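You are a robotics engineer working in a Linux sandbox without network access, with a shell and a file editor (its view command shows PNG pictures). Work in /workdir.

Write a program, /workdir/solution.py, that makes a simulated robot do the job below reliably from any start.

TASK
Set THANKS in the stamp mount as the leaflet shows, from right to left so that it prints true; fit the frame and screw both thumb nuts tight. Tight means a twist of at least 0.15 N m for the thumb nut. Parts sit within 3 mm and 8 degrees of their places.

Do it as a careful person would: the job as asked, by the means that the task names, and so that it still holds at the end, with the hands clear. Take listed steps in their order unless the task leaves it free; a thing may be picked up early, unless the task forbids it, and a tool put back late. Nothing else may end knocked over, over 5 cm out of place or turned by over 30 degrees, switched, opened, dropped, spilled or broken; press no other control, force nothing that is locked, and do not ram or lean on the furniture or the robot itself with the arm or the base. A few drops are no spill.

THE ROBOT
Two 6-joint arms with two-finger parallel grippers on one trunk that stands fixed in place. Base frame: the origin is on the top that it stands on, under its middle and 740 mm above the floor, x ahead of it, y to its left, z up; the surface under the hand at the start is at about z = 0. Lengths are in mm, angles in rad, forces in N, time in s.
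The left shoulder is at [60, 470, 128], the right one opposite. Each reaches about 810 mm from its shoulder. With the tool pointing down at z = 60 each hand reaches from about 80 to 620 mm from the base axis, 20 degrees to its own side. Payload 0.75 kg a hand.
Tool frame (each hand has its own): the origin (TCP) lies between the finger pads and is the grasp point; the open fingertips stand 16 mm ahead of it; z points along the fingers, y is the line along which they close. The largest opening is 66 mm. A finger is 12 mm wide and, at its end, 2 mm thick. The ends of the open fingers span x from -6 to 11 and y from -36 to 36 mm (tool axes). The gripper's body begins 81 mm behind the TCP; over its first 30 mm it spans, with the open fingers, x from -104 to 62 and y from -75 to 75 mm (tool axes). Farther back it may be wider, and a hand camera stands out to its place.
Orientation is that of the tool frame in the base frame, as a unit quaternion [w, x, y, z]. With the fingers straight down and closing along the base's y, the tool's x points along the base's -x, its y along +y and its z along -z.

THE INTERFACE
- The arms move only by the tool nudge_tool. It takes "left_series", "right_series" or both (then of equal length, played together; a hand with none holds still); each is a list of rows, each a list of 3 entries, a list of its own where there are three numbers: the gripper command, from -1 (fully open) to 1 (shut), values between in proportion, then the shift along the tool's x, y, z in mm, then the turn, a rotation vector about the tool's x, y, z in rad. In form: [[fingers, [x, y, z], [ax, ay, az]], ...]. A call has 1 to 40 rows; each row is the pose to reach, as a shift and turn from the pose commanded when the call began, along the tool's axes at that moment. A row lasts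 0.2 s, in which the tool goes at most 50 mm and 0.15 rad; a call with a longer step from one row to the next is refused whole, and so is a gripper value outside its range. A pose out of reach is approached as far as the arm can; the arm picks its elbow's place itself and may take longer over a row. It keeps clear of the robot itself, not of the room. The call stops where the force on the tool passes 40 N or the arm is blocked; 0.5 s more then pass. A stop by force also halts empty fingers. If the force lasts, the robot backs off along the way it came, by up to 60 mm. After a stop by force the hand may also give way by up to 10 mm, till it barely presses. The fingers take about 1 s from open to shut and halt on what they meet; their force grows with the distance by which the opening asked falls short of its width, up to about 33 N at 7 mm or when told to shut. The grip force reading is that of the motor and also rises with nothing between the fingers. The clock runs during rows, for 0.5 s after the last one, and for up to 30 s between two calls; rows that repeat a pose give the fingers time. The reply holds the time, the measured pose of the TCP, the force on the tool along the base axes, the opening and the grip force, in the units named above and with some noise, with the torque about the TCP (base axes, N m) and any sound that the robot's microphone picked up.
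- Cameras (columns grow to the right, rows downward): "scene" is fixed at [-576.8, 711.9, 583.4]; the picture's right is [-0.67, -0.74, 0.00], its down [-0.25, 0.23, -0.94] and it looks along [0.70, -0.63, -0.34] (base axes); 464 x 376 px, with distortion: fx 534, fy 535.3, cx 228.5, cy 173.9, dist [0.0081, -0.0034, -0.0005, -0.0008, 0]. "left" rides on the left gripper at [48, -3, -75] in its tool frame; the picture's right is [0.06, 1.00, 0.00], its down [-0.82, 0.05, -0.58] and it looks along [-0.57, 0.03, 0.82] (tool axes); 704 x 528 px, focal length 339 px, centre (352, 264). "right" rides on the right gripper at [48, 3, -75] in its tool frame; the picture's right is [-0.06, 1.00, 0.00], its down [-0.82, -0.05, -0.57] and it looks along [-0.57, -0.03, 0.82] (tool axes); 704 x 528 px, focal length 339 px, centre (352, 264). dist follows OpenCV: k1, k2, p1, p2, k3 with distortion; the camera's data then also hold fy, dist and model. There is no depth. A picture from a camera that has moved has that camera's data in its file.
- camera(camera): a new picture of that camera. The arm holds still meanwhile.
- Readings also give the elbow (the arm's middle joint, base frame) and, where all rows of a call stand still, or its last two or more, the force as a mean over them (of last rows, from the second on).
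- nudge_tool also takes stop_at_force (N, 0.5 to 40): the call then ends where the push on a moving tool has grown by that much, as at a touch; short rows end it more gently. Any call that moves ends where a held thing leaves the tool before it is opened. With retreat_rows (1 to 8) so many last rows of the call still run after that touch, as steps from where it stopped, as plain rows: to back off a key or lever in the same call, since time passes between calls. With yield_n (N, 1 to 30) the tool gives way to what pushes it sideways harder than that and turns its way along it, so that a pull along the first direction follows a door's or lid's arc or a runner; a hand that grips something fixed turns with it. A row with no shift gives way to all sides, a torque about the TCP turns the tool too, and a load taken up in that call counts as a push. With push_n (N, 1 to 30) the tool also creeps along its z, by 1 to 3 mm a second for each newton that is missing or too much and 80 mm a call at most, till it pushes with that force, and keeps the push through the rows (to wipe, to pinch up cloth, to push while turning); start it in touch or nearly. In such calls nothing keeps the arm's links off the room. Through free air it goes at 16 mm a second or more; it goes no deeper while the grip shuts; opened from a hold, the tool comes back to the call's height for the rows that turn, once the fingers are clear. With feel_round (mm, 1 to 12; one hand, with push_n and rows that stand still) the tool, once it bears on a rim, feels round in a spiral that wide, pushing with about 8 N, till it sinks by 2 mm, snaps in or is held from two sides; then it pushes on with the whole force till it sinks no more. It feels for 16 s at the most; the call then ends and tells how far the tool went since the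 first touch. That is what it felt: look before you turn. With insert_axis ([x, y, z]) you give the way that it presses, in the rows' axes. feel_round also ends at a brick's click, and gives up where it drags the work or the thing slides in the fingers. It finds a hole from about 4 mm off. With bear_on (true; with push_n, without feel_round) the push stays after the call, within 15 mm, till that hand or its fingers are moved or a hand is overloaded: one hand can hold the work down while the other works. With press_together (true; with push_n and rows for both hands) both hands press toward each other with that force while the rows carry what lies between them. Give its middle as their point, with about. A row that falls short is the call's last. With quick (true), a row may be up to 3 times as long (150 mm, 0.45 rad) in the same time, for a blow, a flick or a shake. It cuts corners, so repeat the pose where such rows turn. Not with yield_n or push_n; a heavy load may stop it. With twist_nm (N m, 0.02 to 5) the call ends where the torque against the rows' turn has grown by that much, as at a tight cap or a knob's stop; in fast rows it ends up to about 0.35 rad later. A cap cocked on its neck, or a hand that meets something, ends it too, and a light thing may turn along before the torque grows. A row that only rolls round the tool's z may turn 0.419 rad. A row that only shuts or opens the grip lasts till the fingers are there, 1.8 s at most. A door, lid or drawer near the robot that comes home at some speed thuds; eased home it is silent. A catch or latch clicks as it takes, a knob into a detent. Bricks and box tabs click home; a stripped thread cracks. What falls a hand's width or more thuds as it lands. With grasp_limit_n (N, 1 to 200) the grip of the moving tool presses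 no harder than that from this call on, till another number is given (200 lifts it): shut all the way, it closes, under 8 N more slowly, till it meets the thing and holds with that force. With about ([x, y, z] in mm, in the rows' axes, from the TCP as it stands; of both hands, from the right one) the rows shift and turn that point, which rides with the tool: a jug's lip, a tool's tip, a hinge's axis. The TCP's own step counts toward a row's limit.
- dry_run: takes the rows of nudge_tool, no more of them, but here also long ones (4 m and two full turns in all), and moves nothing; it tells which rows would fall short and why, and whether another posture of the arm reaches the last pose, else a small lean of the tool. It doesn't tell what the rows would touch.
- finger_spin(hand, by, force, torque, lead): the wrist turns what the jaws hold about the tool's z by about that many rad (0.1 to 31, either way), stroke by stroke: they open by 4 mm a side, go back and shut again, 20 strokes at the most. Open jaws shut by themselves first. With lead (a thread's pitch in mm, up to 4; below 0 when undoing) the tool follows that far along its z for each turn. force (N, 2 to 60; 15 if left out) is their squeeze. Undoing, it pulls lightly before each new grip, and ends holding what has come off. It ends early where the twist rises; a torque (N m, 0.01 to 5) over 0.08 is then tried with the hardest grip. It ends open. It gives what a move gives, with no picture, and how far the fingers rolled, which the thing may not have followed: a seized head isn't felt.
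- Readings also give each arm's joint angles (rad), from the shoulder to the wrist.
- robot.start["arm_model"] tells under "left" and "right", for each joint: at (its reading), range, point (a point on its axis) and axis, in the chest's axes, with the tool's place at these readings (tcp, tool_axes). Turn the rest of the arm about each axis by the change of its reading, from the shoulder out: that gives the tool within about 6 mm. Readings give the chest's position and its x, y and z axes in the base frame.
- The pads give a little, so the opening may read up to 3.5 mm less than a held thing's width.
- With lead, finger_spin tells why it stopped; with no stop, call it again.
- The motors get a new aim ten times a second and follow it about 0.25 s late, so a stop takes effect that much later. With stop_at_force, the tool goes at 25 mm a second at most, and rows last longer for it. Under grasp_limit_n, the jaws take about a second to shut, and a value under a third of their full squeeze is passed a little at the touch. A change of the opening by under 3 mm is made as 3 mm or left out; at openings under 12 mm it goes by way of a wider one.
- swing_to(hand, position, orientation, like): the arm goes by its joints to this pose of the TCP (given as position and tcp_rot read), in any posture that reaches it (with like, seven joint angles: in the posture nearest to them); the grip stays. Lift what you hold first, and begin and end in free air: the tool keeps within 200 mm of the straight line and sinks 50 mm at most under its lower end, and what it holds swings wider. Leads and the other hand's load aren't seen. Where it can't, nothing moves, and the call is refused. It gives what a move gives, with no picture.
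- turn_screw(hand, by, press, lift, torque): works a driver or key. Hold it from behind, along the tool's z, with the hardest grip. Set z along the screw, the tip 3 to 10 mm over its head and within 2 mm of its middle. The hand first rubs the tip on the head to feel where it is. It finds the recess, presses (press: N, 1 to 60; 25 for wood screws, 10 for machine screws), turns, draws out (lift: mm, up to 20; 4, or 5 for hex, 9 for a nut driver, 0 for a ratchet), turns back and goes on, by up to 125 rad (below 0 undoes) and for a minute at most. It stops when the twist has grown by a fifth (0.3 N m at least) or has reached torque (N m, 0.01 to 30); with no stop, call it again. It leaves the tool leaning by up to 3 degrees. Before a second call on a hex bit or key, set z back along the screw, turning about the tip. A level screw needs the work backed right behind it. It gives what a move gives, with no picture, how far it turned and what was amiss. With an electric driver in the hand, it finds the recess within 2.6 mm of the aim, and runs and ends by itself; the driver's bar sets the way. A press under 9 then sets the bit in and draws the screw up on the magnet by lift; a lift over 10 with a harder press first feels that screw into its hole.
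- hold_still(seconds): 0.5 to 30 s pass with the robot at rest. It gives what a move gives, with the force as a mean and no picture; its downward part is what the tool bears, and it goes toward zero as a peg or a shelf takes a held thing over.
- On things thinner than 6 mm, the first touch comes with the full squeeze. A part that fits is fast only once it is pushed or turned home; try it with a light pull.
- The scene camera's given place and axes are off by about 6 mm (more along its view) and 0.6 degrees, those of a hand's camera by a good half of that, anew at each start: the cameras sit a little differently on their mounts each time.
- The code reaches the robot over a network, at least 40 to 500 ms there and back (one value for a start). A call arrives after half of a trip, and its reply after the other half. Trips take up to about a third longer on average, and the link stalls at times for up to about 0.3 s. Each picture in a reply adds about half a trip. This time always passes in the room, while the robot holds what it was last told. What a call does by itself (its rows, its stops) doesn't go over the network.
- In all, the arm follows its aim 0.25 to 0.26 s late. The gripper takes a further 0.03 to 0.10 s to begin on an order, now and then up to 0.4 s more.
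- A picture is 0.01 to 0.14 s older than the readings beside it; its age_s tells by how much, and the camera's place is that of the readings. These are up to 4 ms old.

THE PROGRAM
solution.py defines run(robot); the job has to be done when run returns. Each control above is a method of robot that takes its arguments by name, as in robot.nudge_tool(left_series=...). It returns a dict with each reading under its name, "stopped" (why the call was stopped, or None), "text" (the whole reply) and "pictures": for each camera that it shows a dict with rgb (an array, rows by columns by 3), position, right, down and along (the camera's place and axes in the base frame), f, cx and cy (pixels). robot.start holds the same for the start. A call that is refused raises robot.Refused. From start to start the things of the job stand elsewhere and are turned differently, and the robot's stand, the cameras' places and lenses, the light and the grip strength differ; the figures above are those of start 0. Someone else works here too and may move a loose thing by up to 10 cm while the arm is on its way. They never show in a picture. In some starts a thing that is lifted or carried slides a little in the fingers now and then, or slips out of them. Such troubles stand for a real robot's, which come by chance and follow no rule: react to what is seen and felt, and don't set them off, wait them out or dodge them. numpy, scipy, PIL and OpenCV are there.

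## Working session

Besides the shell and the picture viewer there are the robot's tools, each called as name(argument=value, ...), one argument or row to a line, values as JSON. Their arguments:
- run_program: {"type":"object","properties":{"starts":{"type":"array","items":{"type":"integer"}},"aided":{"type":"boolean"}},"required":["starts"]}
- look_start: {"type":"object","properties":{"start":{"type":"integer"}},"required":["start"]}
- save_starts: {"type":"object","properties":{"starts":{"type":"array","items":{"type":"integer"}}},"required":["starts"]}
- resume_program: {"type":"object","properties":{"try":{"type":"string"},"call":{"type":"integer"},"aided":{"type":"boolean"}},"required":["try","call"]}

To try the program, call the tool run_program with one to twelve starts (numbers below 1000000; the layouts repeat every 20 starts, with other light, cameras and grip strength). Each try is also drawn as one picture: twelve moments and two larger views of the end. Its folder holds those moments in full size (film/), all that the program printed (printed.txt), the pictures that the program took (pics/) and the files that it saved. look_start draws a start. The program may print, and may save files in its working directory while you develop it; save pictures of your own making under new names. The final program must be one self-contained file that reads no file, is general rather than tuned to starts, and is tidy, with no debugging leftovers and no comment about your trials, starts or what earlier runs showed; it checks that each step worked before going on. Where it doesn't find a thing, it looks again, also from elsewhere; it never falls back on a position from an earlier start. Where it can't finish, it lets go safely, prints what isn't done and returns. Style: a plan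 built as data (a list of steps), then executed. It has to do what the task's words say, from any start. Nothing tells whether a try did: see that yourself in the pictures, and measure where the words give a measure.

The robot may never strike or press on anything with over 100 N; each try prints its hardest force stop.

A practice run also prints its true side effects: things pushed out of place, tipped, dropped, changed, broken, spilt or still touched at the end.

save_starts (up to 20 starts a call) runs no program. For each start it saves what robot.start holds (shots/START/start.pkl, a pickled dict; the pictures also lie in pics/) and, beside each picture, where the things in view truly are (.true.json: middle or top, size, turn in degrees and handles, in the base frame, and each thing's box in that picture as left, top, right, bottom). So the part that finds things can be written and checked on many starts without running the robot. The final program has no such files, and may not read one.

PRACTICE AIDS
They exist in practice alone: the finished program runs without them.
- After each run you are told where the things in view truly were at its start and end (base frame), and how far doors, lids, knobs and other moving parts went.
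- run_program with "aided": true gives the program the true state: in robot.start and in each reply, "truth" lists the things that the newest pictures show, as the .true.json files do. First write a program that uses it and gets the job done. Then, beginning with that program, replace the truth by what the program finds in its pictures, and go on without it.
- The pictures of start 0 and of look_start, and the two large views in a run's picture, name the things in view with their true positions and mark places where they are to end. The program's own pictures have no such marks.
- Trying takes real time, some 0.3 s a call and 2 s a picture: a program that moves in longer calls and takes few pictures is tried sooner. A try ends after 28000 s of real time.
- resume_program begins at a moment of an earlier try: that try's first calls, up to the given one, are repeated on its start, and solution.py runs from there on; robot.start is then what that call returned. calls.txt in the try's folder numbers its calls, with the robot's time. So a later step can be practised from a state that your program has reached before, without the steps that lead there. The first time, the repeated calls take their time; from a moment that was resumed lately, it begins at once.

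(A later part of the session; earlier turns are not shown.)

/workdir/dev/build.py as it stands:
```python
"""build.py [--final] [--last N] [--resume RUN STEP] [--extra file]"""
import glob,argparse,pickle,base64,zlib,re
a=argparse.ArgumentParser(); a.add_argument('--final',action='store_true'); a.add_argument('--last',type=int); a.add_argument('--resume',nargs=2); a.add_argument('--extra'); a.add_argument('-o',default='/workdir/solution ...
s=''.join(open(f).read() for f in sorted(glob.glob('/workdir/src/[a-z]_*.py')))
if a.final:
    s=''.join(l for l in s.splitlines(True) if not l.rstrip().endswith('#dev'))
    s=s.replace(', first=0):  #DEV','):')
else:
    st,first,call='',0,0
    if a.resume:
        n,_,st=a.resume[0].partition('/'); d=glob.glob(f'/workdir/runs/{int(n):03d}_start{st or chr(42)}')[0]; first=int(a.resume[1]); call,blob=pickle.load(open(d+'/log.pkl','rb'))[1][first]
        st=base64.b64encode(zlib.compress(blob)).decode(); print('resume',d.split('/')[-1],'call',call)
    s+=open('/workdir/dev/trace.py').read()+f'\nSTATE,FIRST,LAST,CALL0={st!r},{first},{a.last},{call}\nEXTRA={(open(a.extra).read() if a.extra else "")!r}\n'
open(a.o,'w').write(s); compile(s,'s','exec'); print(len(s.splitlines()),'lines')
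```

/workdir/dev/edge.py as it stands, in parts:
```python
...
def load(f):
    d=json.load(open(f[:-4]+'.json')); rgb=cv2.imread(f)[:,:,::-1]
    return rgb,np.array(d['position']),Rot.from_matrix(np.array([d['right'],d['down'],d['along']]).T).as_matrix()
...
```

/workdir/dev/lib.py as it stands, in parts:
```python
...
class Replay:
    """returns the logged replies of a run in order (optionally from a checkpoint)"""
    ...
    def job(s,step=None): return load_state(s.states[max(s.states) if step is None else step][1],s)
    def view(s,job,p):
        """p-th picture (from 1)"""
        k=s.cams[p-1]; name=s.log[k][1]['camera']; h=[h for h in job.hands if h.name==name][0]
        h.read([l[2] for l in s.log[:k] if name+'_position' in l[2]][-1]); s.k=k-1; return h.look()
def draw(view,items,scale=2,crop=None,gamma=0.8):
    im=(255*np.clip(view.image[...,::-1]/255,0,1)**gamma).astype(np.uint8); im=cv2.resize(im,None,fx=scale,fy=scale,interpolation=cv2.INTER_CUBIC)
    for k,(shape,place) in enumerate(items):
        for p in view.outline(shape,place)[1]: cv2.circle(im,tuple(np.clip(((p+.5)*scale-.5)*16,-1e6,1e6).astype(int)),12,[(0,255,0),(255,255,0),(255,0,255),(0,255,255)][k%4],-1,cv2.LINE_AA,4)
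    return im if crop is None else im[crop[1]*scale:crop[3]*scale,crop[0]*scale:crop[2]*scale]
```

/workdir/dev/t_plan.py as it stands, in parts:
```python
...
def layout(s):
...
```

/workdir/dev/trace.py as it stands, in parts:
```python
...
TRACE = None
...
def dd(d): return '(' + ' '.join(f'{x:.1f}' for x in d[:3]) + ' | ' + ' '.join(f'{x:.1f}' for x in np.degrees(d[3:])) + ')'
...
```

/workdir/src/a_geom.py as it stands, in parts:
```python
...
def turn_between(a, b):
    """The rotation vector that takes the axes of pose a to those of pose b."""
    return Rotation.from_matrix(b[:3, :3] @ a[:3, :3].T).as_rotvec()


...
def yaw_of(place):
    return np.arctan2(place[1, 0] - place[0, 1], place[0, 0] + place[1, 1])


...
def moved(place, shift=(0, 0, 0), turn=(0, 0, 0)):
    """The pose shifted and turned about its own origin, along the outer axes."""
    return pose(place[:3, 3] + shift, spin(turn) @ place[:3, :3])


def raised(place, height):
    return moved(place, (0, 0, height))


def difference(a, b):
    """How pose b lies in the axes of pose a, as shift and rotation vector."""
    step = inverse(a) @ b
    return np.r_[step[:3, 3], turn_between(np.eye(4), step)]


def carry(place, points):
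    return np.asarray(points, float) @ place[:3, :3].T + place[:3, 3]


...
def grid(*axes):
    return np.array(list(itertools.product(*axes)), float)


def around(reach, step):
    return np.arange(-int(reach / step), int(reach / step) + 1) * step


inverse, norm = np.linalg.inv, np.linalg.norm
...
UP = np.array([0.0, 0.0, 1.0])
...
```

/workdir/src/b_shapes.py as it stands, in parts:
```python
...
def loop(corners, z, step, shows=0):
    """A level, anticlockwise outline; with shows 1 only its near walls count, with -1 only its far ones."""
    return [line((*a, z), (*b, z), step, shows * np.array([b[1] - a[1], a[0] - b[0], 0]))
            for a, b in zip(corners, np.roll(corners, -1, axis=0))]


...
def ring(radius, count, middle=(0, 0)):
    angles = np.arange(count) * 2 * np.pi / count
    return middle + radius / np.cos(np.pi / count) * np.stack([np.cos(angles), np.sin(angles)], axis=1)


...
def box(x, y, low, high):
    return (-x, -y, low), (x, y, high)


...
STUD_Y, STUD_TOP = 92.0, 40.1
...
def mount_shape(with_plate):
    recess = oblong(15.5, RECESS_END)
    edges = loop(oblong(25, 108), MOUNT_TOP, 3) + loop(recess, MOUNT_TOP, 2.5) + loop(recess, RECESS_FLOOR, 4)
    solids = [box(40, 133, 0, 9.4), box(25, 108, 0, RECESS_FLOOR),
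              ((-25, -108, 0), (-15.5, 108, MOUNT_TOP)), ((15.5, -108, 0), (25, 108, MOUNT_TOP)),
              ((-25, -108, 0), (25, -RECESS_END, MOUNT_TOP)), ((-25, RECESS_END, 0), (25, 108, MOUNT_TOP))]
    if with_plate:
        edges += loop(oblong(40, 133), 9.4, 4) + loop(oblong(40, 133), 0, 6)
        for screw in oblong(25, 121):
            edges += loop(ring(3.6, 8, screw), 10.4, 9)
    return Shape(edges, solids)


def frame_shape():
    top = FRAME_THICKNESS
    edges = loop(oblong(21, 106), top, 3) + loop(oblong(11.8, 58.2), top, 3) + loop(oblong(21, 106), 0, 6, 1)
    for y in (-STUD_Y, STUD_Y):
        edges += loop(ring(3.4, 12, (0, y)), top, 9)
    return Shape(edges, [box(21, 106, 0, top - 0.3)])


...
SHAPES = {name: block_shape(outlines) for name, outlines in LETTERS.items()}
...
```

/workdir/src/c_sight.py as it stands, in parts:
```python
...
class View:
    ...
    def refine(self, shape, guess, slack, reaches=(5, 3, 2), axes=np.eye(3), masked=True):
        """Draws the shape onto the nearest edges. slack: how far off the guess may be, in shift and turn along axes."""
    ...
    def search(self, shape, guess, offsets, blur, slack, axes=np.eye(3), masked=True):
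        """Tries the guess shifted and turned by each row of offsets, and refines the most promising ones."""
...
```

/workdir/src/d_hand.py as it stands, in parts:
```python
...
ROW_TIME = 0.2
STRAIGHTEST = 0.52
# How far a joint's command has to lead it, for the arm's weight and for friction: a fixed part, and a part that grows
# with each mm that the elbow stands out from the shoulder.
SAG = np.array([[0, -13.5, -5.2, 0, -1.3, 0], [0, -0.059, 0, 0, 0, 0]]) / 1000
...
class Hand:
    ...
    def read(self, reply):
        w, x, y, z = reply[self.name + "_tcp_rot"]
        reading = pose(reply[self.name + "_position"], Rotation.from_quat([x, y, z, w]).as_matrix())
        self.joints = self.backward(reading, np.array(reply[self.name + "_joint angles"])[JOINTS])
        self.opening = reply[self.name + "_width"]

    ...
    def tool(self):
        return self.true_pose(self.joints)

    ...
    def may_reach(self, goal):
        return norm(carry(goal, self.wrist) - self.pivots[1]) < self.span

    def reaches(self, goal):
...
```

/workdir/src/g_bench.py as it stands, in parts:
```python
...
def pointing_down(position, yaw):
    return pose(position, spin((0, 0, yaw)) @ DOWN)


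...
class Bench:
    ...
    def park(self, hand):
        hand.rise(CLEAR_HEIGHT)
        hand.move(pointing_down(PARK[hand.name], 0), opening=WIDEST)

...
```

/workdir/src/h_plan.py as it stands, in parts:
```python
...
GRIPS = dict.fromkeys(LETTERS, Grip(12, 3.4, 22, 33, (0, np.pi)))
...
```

View /tmp/v.png

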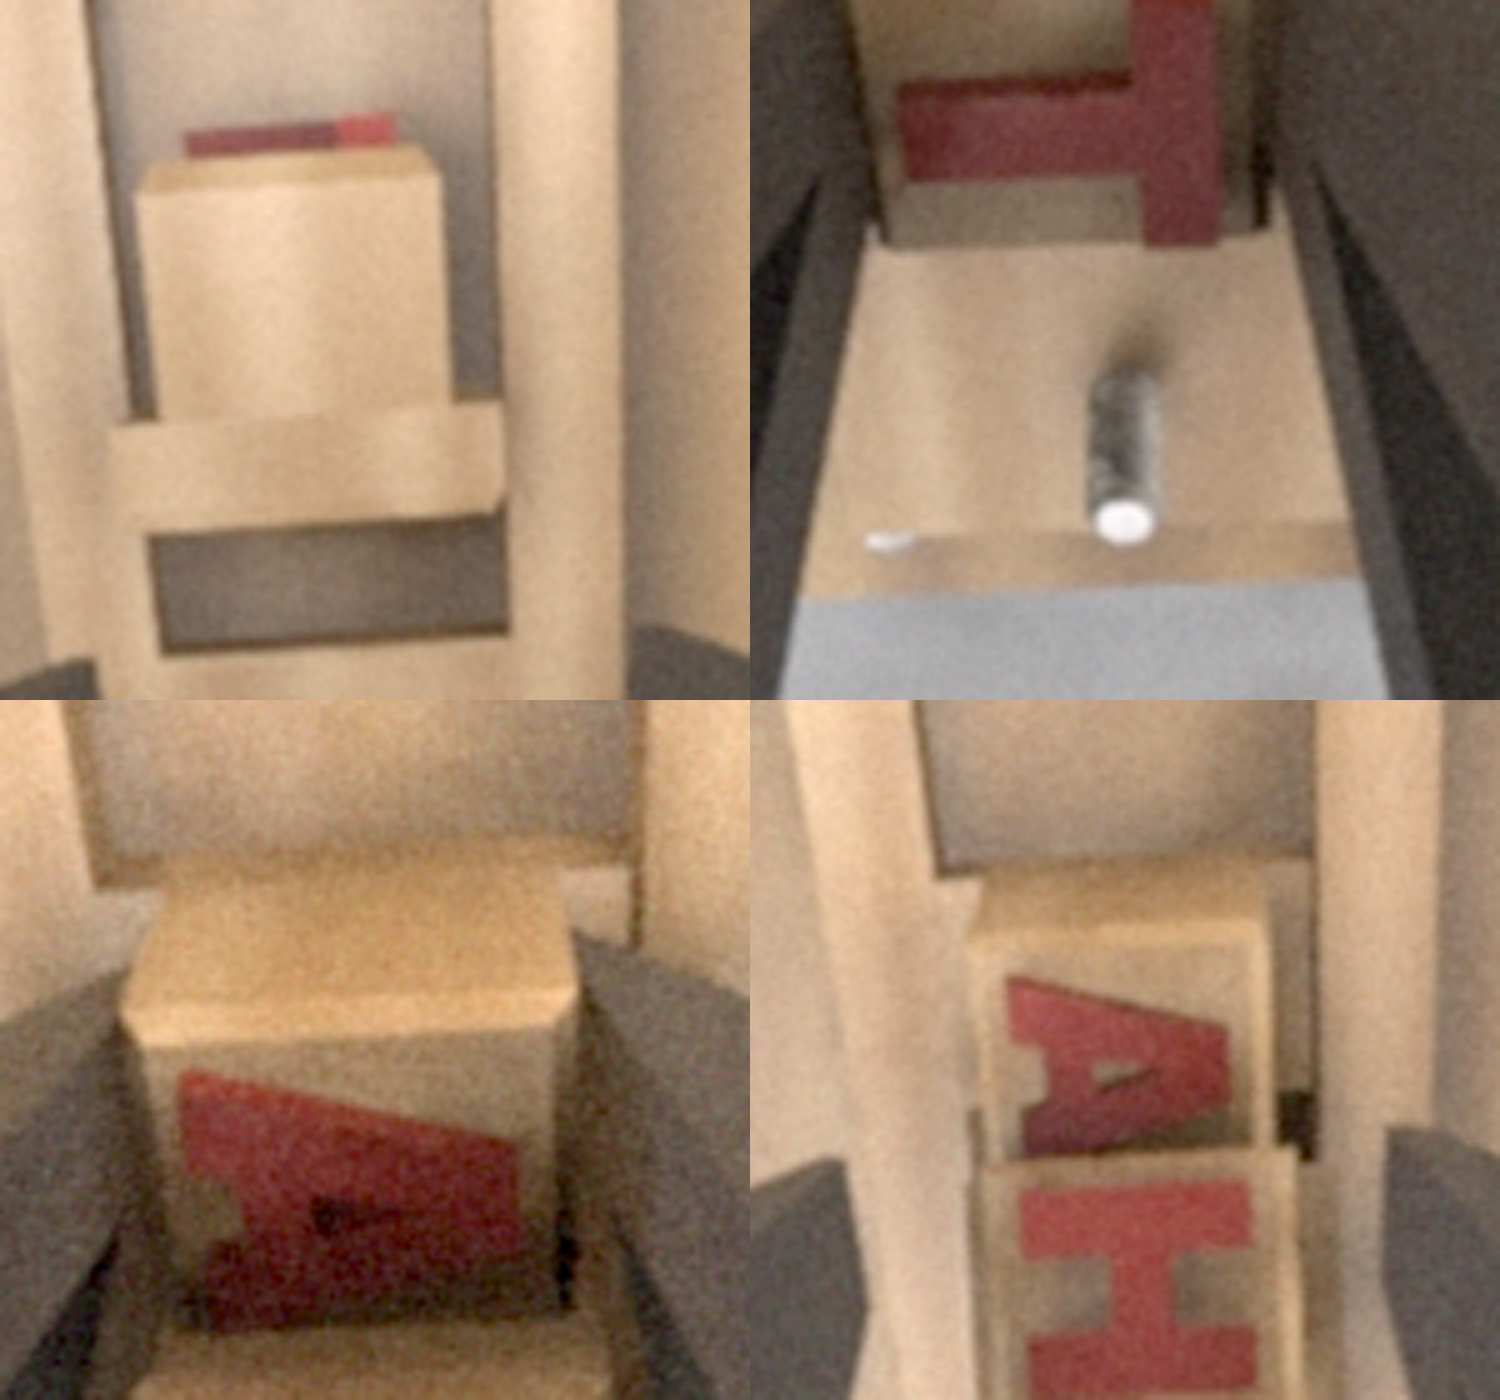

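```bash
cd /workdir
cat > /tmp/near.py <<'E'
exec(open('/workdir/dev/t_plan.py').read().split("if __name__")[0])
for s in range(20):
    P=layout(s)
    for n,p in P.items():
        if n in('pole','rest','mount'): continue
        d=norm(p[:2,3]-(60,-470)); e=norm(p[:2,3])
        if d<230 or e<150: print(s,n,p[:2,3],round(d),round(e),round(np.degrees(yaw_of(p))))
E
python3 /tmp/near.py
cat > dev/x_dry.py <<'E'
import re
h=job.hands[1]
job.park(h)
def dry(goals):
    steps=[inverse(h.aim)@g for g in goals]
    r=TRACE.r.dry_run(right_series=[[-1.0,s[:3,3].tolist(),turn_between(np.eye(4),s).tolist()] for s in steps])
    return r
for bearing in (0.5,1.2):
  for dist in (130,150,170,190,220):
    for lean in (0,0.2):
      out=[]
      for yaw in np.arange(-150,181,30):
        d=np.array([np.cos(bearing),np.sin(bearing),0])
        g=moved(pointing_down(np.array([60,-470,28])+dist*d,bearing+np.radians(yaw)),turn=lean*np.cross(UP,d))
        r=dry([raised(g,80),g])
        t=r['text']
        if dist==130 and yaw in(-150,90) and lean==0: print({k:v for k,v in r.items()})
        m=re.findall(r'row 2: ([^;]*); short by ([0-9.]+)',t)
        out.append((m[0][0][-4:]+m[0][1]) if m else '-')
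      print(bearing,dist,lean,out)
E
python3 dev/build.py --extra dev/x_dry.py
```

```text
1 S [86.  2.] 473 86 -49
5 H [ 114. -263.] 214 287 47
5 S [ 181. -356.] 166 399 85
5 first nut [126. -79.] 397 149 0
8 N [ 151. -349.] 151 380 124
8 first nut [ 75. -76.] 394 107 0
10 T [ 253. -362.] 221 442 -126
10 K [115.  12.] 485 116 20
11 second nut [ 173. -280.] 221 329 0
12 N [ 245. -367.] 212 441 -62
13 N [ 236. -322.] 230 399 -7
13 K [114.  -6.] 467 114 34
14 H [ 199. -342.] 189 396 -161
1275 lines
```

run_program(
  starts=[8],
  aided=true,
)

```text
start 8: the program ran to its end; ended at 44 s after 242 calls; force stops 0; side effects: none; picture: runs/011_start8/film.png
truly, at the start (base frame, mm): letter t block middle [97.0, -237.0, 14.0], turned 42.0 degrees; letter h block middle [477.0, -344.0, 14.0], turned 96.0 degrees; letter a block middle [253.0, 62.0, 14.0], turned 20.0 degrees; letter n block middle [151.0, -349.0, 14.0], turned 124.0 degrees; letter k block middle [366.0, -76.0, 14.0], turned 159.0 degrees; letter s block middle [282.0, -325.0, 14.0], turned -29.0 degrees; metal frame middle [176.0, -133.0, 14.0], turned -92.0 degrees; thumb nut middle [75.0, -76.0, 6.0], turned 138.0 degrees; thumb nut middle [398.0, -346.0, 6.0], turned 121.0 degrees; blue ribbon spool middle [392.0, 490.0, 42.0], turned 0.0 degrees; red ribbon spool middle [392.0, 438.0, 42.0], turned 0.0 degrees; green ribbon spool middle [392.0, 542.0, 42.0], turned 0.0 degrees; yellow ribbon spool middle [392.0, 386.0, 42.0], turned 0.0 degrees; leaflet middle [569.0, 490.0, 133.0], turned -90.0 degrees; orange ribbon spool middle [392.0, 594.0, 42.0], turned 0.0 degrees; spool rest middle [392.0, 490.0, 18.0], turned -90.0 degrees
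truly, at the end (base frame, mm): letter t block middle [97.0, -237.0, 14.0], turned 42.0 degrees; letter h block middle [477.0, -344.0, 14.0], turned 96.0 degrees; letter a block middle [253.0, 62.0, 14.0], turned 20.0 degrees; letter n block middle [151.0, -349.0, 14.0], turned 124.0 degrees; letter k block middle [366.0, -76.0, 14.0], turned 159.0 degrees; letter s block middle [282.0, -325.0, 14.0], turned -29.0 degrees; metal frame middle [176.0, -133.0, 14.0], turned -92.0 degrees; thumb nut middle [75.0, -76.0, 6.0], turned 138.0 degrees; thumb nut middle [398.0, -346.0, 6.0], turned 121.0 degrees; blue ribbon spool middle [392.0, 490.0, 42.0], turned 0.0 degrees; red ribbon spool middle [392.0, 438.0, 42.0], turned 0.0 degrees; green ribbon spool middle [392.0, 542.0, 42.0], turned 0.0 degrees; yellow ribbon spool middle [392.0, 386.0, 42.0], turned 0.0 degrees; leaflet middle [569.0, 490.0, 133.0], turned -90.0 degrees; orange ribbon spool middle [392.0, 594.0, 42.0], turned 0.0 degrees; spool rest middle [392.0, 490.0, 18.0], turned -90.0 degrees
tre': [282.0, -325.0, 14.0], 'size': [19.0, 30.0, 28.0], 'yaw': -29.0, 'tilt': 0, 'foot_top_z': [0.0, 29.0]}, {'name': 'metal frame', 'centre': [176.0, -133.0, 14.0], 'size': [212.0, 42.0, 4.0], 'yaw': -92.0, 'tilt': 0, 'foot_top_z': [12.0, 16.0]}, {'name': 'thumb nut', 'centre': [75.0, -76.0, 6.0], 'size': [26.0, 26.0, 11.0], 'yaw': 138.0, 'tilt': 0, 'foot_top_z': [0.0, 11.0]}, {'name': 'thumb nut', 'centre': [398.0, -346.0, 6.0], 'size': [26.0, 26.0, 11.0], 'yaw': 121.0, 'tilt': 0, 'foot_top_z': [0.0, 11.0]}, {'name': 'blue ribbon spool', 'centre': [392.0, 490.0, 42.0], 'size': [53.0, 53.0, 21.0], 'yaw': 0.0, 'tilt': 90, 'foot_top_z': [15.0, 69.0]}, {'name': 'red ribbon spool', 'centre': [392.0, 438.0, 42.0], 'size':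 [53.0, 53.0, 21.0], 'yaw': 0.0, 'tilt': 90, 'foot_top_z': [15.0, 69.0]}, {'name': 'green ribbon spool', 'centre': [392.0, 542.0, 42.0], 'size': [53.0, 53.0, 21.0], 'yaw': 0.0, 'tilt': 90, 'foot_top_z': [15.0, 69.0]}, {'name': 'yellow ribbon spool', 'centre': [392.0, 386.0, 42.0], 'size': [53.0, 53.0, 21.0], 'yaw': 0.0, 'tilt': 90, 'foot_top_z': [15.0, 69.0]}, {'name': 'leaflet', 'centre': [569.0, 490.0, 133.0], 'size': [420.0, 193.0, 265.0], 'yaw': -90.0, 'tilt': 0, 'foot_top_z': [0.0, 265.0]}, {'name': 'orange ribbon spool', 'centre': [392.0, 594.0, 42.0], 'size': [53.0, 53.0, 21.0], 'yaw': 0.0, 'tilt': 90, 'foot_top_z': [15.0, 69.0]}, {'name': 'spool rest', 'centre': [392.0, 490.0, 18.0], 'size': [250.0, 72.0, 36.0], 'yaw': -90.0, 'tilt': 0, 'foot_top_z': [0.0, 36.0]}], 'pictures': {}}
1.2 130 0 ['body61.0', 'body80.0', 'body81.0', 'body76.0', 'body76.0', 'body18.0', 'body67.0', 'body76.0', 'body79.0', '-', '-', '-']
1.2 130 0.2 ['body54.0', 'body73.0', 'body74.0', 'body72.0', 'body71.0', '-', 'body72.0', 'body71.0', 'body72.0', '-', '-', '-']
1.2 150 0 ['body22.0', 'body44.0', 'body57.0', 'body60.0', 'body37.0', '-', 'body19.0', 'body37.0', 'body57.0', '-', '-', '-']
1.2 150 0.2 ['-', 'body17.0', 'body48.0', 'body51.0', 'body6.0', '-', '-', 'body4.0', 'body46.0', '-', '-', '-']
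1.2 170 0 ['-', '-', '-', 'body15.0', '-', '-', '-', '-', 'body11.0', '-', '-', '-']
1.2 170 0.2 ['-', '-', '-', '-', '-', '-', '-', '-', '-', '-', '-', '-']
1.2 190 0 ['-', '-', '-', '-', '-', '-', '-', '-', '-', '-', '-', '-']
1.2 190 0.2 ['-', '-', '-', '-', '-', '-', '-', '-', '-', '-', '-', '-']
1.2 220 0 ['-', '-', '-', '-', '-', '-', '-', '-', '-', '-', '-', '-']
1.2 220 0.2 ['-', '-', '-', '-', '-', '-', '-', '-', '-', '-', '-', '-']
[2 p0 3s] END cpu 0.67
```

```bash
cd /workdir && cut -c1-700 runs/011_start8/printed.txt | grep -v "^1.2" | head -20; python3 - <<'E'
import pickle
s=pickle.load(open('/workdir/shots/8/start.pkl','rb'))
print(s['arm_model']['right'])
E
```

```text
{'stopped': None, 'text': "right hand would fall short: row 2 (row 2: the arm would meet the robot's body; short by 71.0 mm and 0.0 rad; no clear posture reaches the last pose from here)", 'right hand would fall short': "row 2 (row 2: the arm would meet the robot's body; short by 71.0 mm and 0.0 rad; no clear posture reaches the last pose from here)", 'truth': [{'name': 'letter t block', 'centre': [97.0, -237.0, 14.0], 'size': [19.0, 30.0, 28.0], 'yaw': 42.0, 'tilt': 0, 'foot_top_z': [0.0, 29.0]}, {'name': 'letter h block', 'centre': [477.0, -344.0, 14.0], 'size': [19.0, 30.0, 28.0], 'yaw': 96.0, 'tilt': 0, 'foot_top_z': [0.0, 29.0]}, {'name': 'letter a block', 'centre': [253.0, 62.0, 14.0],
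{'stopped': None, 'text': "right hand would fall short: row 2 (row 2: the arm would meet the robot's body; short by 73.0 mm and 0.0 rad; no clear posture reaches the last pose from here)", 'right hand would fall short': "row 2 (row 2: the arm would meet the robot's body; short by 73.0 mm and 0.0 rad; no clear posture reaches the last pose from here)", 'truth': [{'name': 'letter t block', 'centre': [97.0, -237.0, 14.0], 'size': [19.0, 30.0, 28.0], 'yaw': 42.0, 'tilt': 0, 'foot_top_z': [0.0, 29.0]}, {'name': 'letter h block', 'centre': [477.0, -344.0, 14.0], 'size': [19.0, 30.0, 28.0], 'yaw': 96.0, 'tilt': 0, 'foot_top_z': [0.0, 29.0]}, {'name': 'letter a block', 'centre': [253.0, 62.0, 14.0],
0.5 130 0 ['body71.0', 'body73.0', 'body76.0', 'body75.0', 'body75.0', 'body26.0', 'body74.0', 'body73.0', 'body73.0', 'body72.0', 'body65.0', '-']
0.5 130 0.2 ['body67.0', 'body68.0', 'body68.0', 'body70.0', 'body71.0', '-', 'body71.0', 'body68.0', 'body66.0', 'body67.0', 'body69.0', '-']
0.5 150 0 ['body24.0', 'body67.0', 'body74.0', 'body75.0', 'body25.0', '-', 'body35.0', 'body73.0', 'body73.0', 'body62.0', 'body17.0', '-']
0.5 150 0.2 ['-', 'body67.0', 'body68.0', 'body69.0', '-', '-', 'body5.0', 'body67.0', 'body66.0', 'body57.0', '-', '-']
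0.5 170 0 ['-', 'body32.0', 'body28.0', 'body37.0', '-', '-', '-', 'body32.0', 'body23.0', 'body31.0', '-', '-']
0.5 170 0.2 ['-', 'body4.0', '-', 'body9.0', '-', '-', '-', 'body4.0', '-', '-', '-', '-']
0.5 190 0 ['-', '-', '-', '-', '-', '-', '-', '-', '-', '-', '-', '-']
0.5 190 0.2 ['-', '-', '-', '-', '-', '-', '-', '-', '-', '-', '-', '-']
0.5 220 0 ['-', '-', '-', '-', '-', '-', '-', '-', '-', '-', '-', '-']
0.5 220 0.2 ['-', '-', '-', '-', '-', '-', '-', '-', '-', '-', '-', '-']
{'stopped': None, 'text': "right hand would fall short: row 2 (row 2: the arm would meet the robot's body; short by 61.0 mm and 0.0 rad; no clear posture reaches the last pose from here; it does with the tool turned by [-0.524, -0.087, 0.0] rad about the base axes)", 'right hand would fall short': "row 2 (row 2: the arm would meet the robot's body; short by 61.0 mm and 0.0 rad; no clear posture reaches the last pose from here; it does with the tool turned by [-0.524, -0.087, 0.0] rad about the base axes)", 'truth': [{'name': 'letter t block', 'centre': [97.0, -237.0, 14.0], 'size': [19.0, 30.0, 28.0], 'yaw': 42.0, 'tilt': 0, 'foot_top_z': [0.0, 29.0]}, {'name': 'letter h block', 'centre': [4
{'stopped': None, 'text': "right hand would fall short: row 2 (row 2: the arm would meet the robot's body; short by 79.0 mm and 0.0 rad; no clear posture reaches the last pose from here)", 'right hand would fall short': "row 2 (row 2: the arm would meet the robot's body; short by 79.0 mm and 0.0 rad; no clear posture reaches the last pose from here)", 'truth': [{'name': 'letter t block', 'centre': [97.0, -237.0, 14.0], 'size': [19.0, 30.0, 28.0], 'yaw': 42.0, 'tilt': 0, 'foot_top_z': [0.0, 29.0]}, {'name': 'letter h block', 'centre': [477.0, -344.0, 14.0], 'size': [19.0, 30.0, 28.0], 'yaw': 96.0, 'tilt':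 0, 'foot_top_z': [0.0, 29.0]}, {'name': 'letter a block', 'centre': [253.0, 62.0, 14.0],
[2 p0 3s] END cpu 0.67
{'at': [0.0082, -0.13247, 0.0, 1.54374, -0.00122, 1.74027, 0.00681], 'range': [[-3.05433, 3.05433], [-1.81514, 1.22173], [0.0, 0.0], [0.03491, 3.10669], [-3.05433, 3.05433], [-1.8326, 2.19911], [-3.05433, 3.05433]], 'point': [[60.0, -470.0, -48.0], [60.0, -470.0, 0.0], [60.0, -470.0, 0.0], [79.4, -469.8, 305.3], [276.9, -468.2, 337.0], [375.6, -467.4, 352.9], [374.6, -467.6, 248.2]], 'axis': [[0.0, 0.0, 1.0], [-0.0082, 1.0, 0.0], [0.0, 0.0, 0.0], [-0.0082, 1.0, 0.0], [0.9873, 0.0081, 0.1588], [-0.008, 1.0, -0.0012], [-0.01, -0.0013, -0.9999]], 'slides': [False, False, False, False, False, False, False], 'tcp': [373.7, -467.7, 153.2], 'tool_axes': [[-1.0, -0.0004, 0.0092], [-0.0005, 1.0, -0.0013], [-0.0092, -0.0013, -1.0]]}
```

```bash
cd /workdir
python3 - <<'E'
import re
def sub(f,a,b,n=1):
    s=open(f).read(); assert a in s,(f,a); open(f,'w').write(s.replace(a,b,n))
sub('src/b_shapes.py','''    solids = [box(40, 133, 0, 9.4)''','''    for y in (-STUD_Y, STUD_Y):
        edges += loop(ring(2.45, 12, (0, y)), STUD_TOP, 9)
    solids = [box(40, 133, 0, 9.4)''')
sub('src/d_hand.py','''        return norm(carry(goal, self.wrist) - self.pivots[1]) < self.span
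''','''        """Whether goal is neither too far from the shoulder, nor so near that the gripper would meet it."""
        nearest = norm(carry(goal, RAIL)[:, :2] - self.pivots[0, :2], axis=1).min()
        return nearest > 114 and norm(carry(goal, self.wrist) - self.pivots[1]) < self.span
''')
sub('src/d_hand.py','''STRAIGHTEST = 0.52
''','''STRAIGHTEST = 0.52
RAIL = grid((-30, 30), (-75, 0, 75), [-95])
''')
E
cat > dev/t_sm.py <<'E'
exec(open('/workdir/dev/lib.py').read())
R=Replay('10'); 
for step,ps in ((1,(15,16,17,18)),(2,(20,21,22,23)),(3,(25,26,27,28))):
  for p in ps:
    job=R.job(step); v=R.view(job,p); guess=job.places['mount']
    v.covers=[(SHAPES[n],job.places[n]) for n in job.fitted]
    if v.opening<25: v.covers.append((SHAPES['T'],v.tool@inverse(GRIPS['T'].grasps[0][1])))
    offsets = grid(around(4, 0.8), around(4.8, 0.8), around(1.5, 1.5), [0], [0], [0])
    f=v.search(SHAPES['mount'],guess,offsets,1.5,(2,2,1.5,0.006,0.006,0.01))
    g=v.refine(SHAPES['body'],f.place,(1,1,0.5,0.003,0.003,0.005),(3,2,2))
    print(p,dd(difference(guess,f.place)),f.hits,round(f.share,2),dd(difference(guess,g.place)),g.hits,round(g.share,2), np.sqrt(np.diag(inverse(g.information)))[:3])
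E
python3 dev/t_sm.py
```

```text
15 (-1.9 1.9 -0.0 | 0.1 1.1 0.1) 179 0.92 (-1.9 2.0 0.1 | 0.1 1.0 0.1) 119 0.87 [0.07 0.18 0.15]
16 (-1.7 2.2 -0.2 | 0.1 1.0 0.1) 155 0.91 (-1.7 2.2 -0.1 | 0.2 1.0 0.2) 101 0.84 [0.06 0.22 0.11]
17 (-1.6 1.3 0.2 | 0.4 -0.6 0.0) 136 0.85 (-1.7 1.3 0.2 | 0.3 -0.4 -0.1) 96 0.85 [0.06 0.2  0.11]
18 (-2.0 1.3 0.4 | 0.6 -0.2 0.1) 220 0.79 (-2.0 1.3 0.5 | 0.5 -0.2 0.0) 159 0.8 [0.07 0.07 0.17]
20 (-2.2 0.7 0.1 | 0.4 -0.3 -0.0) 166 0.83 (-2.2 0.7 0.2 | 0.4 -0.2 -0.1) 112 0.79 [0.07 0.24 0.15]
21 (-2.1 1.3 0.2 | 0.3 -0.3 -0.0) 147 0.8 (-2.2 1.4 0.2 | 0.3 -0.2 -0.0) 101 0.78 [0.06 0.26 0.12]
22 (-1.6 0.9 -0.3 | 0.5 0.6 0.1) 168 0.9 (-1.6 0.8 -0.3 | 0.5 0.7 0.0) 112 0.86 [0.06 0.25 0.11]
23 (-1.8 1.4 0.4 | 0.5 0.8 0.1) 247 0.85 (-1.8 1.2 0.5 | 0.4 0.7 0.1) 172 0.82 [0.06 0.18 0.15]
25 (-2.1 1.2 -0.1 | 0.4 0.6 0.0) 176 0.85 (-2.1 0.8 -0.1 | 0.4 0.6 0.1) 119 0.79 [0.06 0.31 0.14]
26 (-1.7 0.8 -0.0 | 0.4 0.6 0.0) 175 0.89 (-1.8 0.6 -0.1 | 0.4 0.6 0.1) 119 0.84 [0.06 0.35 0.11]
27 (-0.5 0.5 -0.2 | 0.5 0.6 0.1) 129 0.71 (-0.6 0.5 -0.1 | 0.5 0.7 0.1) 112 0.85 [0.05 0.38 0.09]
28 (-1.3 0.6 0.2 | 0.5 1.1 -0.0) 186 0.65 (-1.3 0.3 0.2 | 0.5 1.1 0.0) 162 0.79 [0.06 0.24 0.14]
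```

```bash
cd /workdir && cat > /tmp/z.py <<'E'
exec(open('/workdir/dev/lib.py').read())
R=Replay('10'); ims=[]
for step,p in ((1,16),(2,21)):
    job=R.job(step); v=R.view(job,p); guess=job.places['mount']
    v.covers=[(SHAPES['T'],v.tool@inverse(GRIPS['T'].grasps[0][1]))]
    offsets = grid(around(4, 0.8), around(4.8, 0.8), around(1.5, 1.5), [0], [0], [0])
    f=v.search(SHAPES['mount'],guess,offsets,1.5,(2,2,1.5,0.001,0.001,0.01))
    print(dd(difference(guess,f.place)),f.hits)
    v.image=v.image*1.3
    ims.append(draw(v,[(SHAPES['mount'],f.place)],4,(230,0,460,360),1.0))
cv2.imwrite('/tmp/v.png',np.hstack(ims))
E
python3 /tmp/z.py
```

```text
(-1.4 2.5 -0.0 | 0.0 0.1 -0.0) 123
(-2.2 2.0 0.1 | 0.0 -0.1 0.1) 135
```

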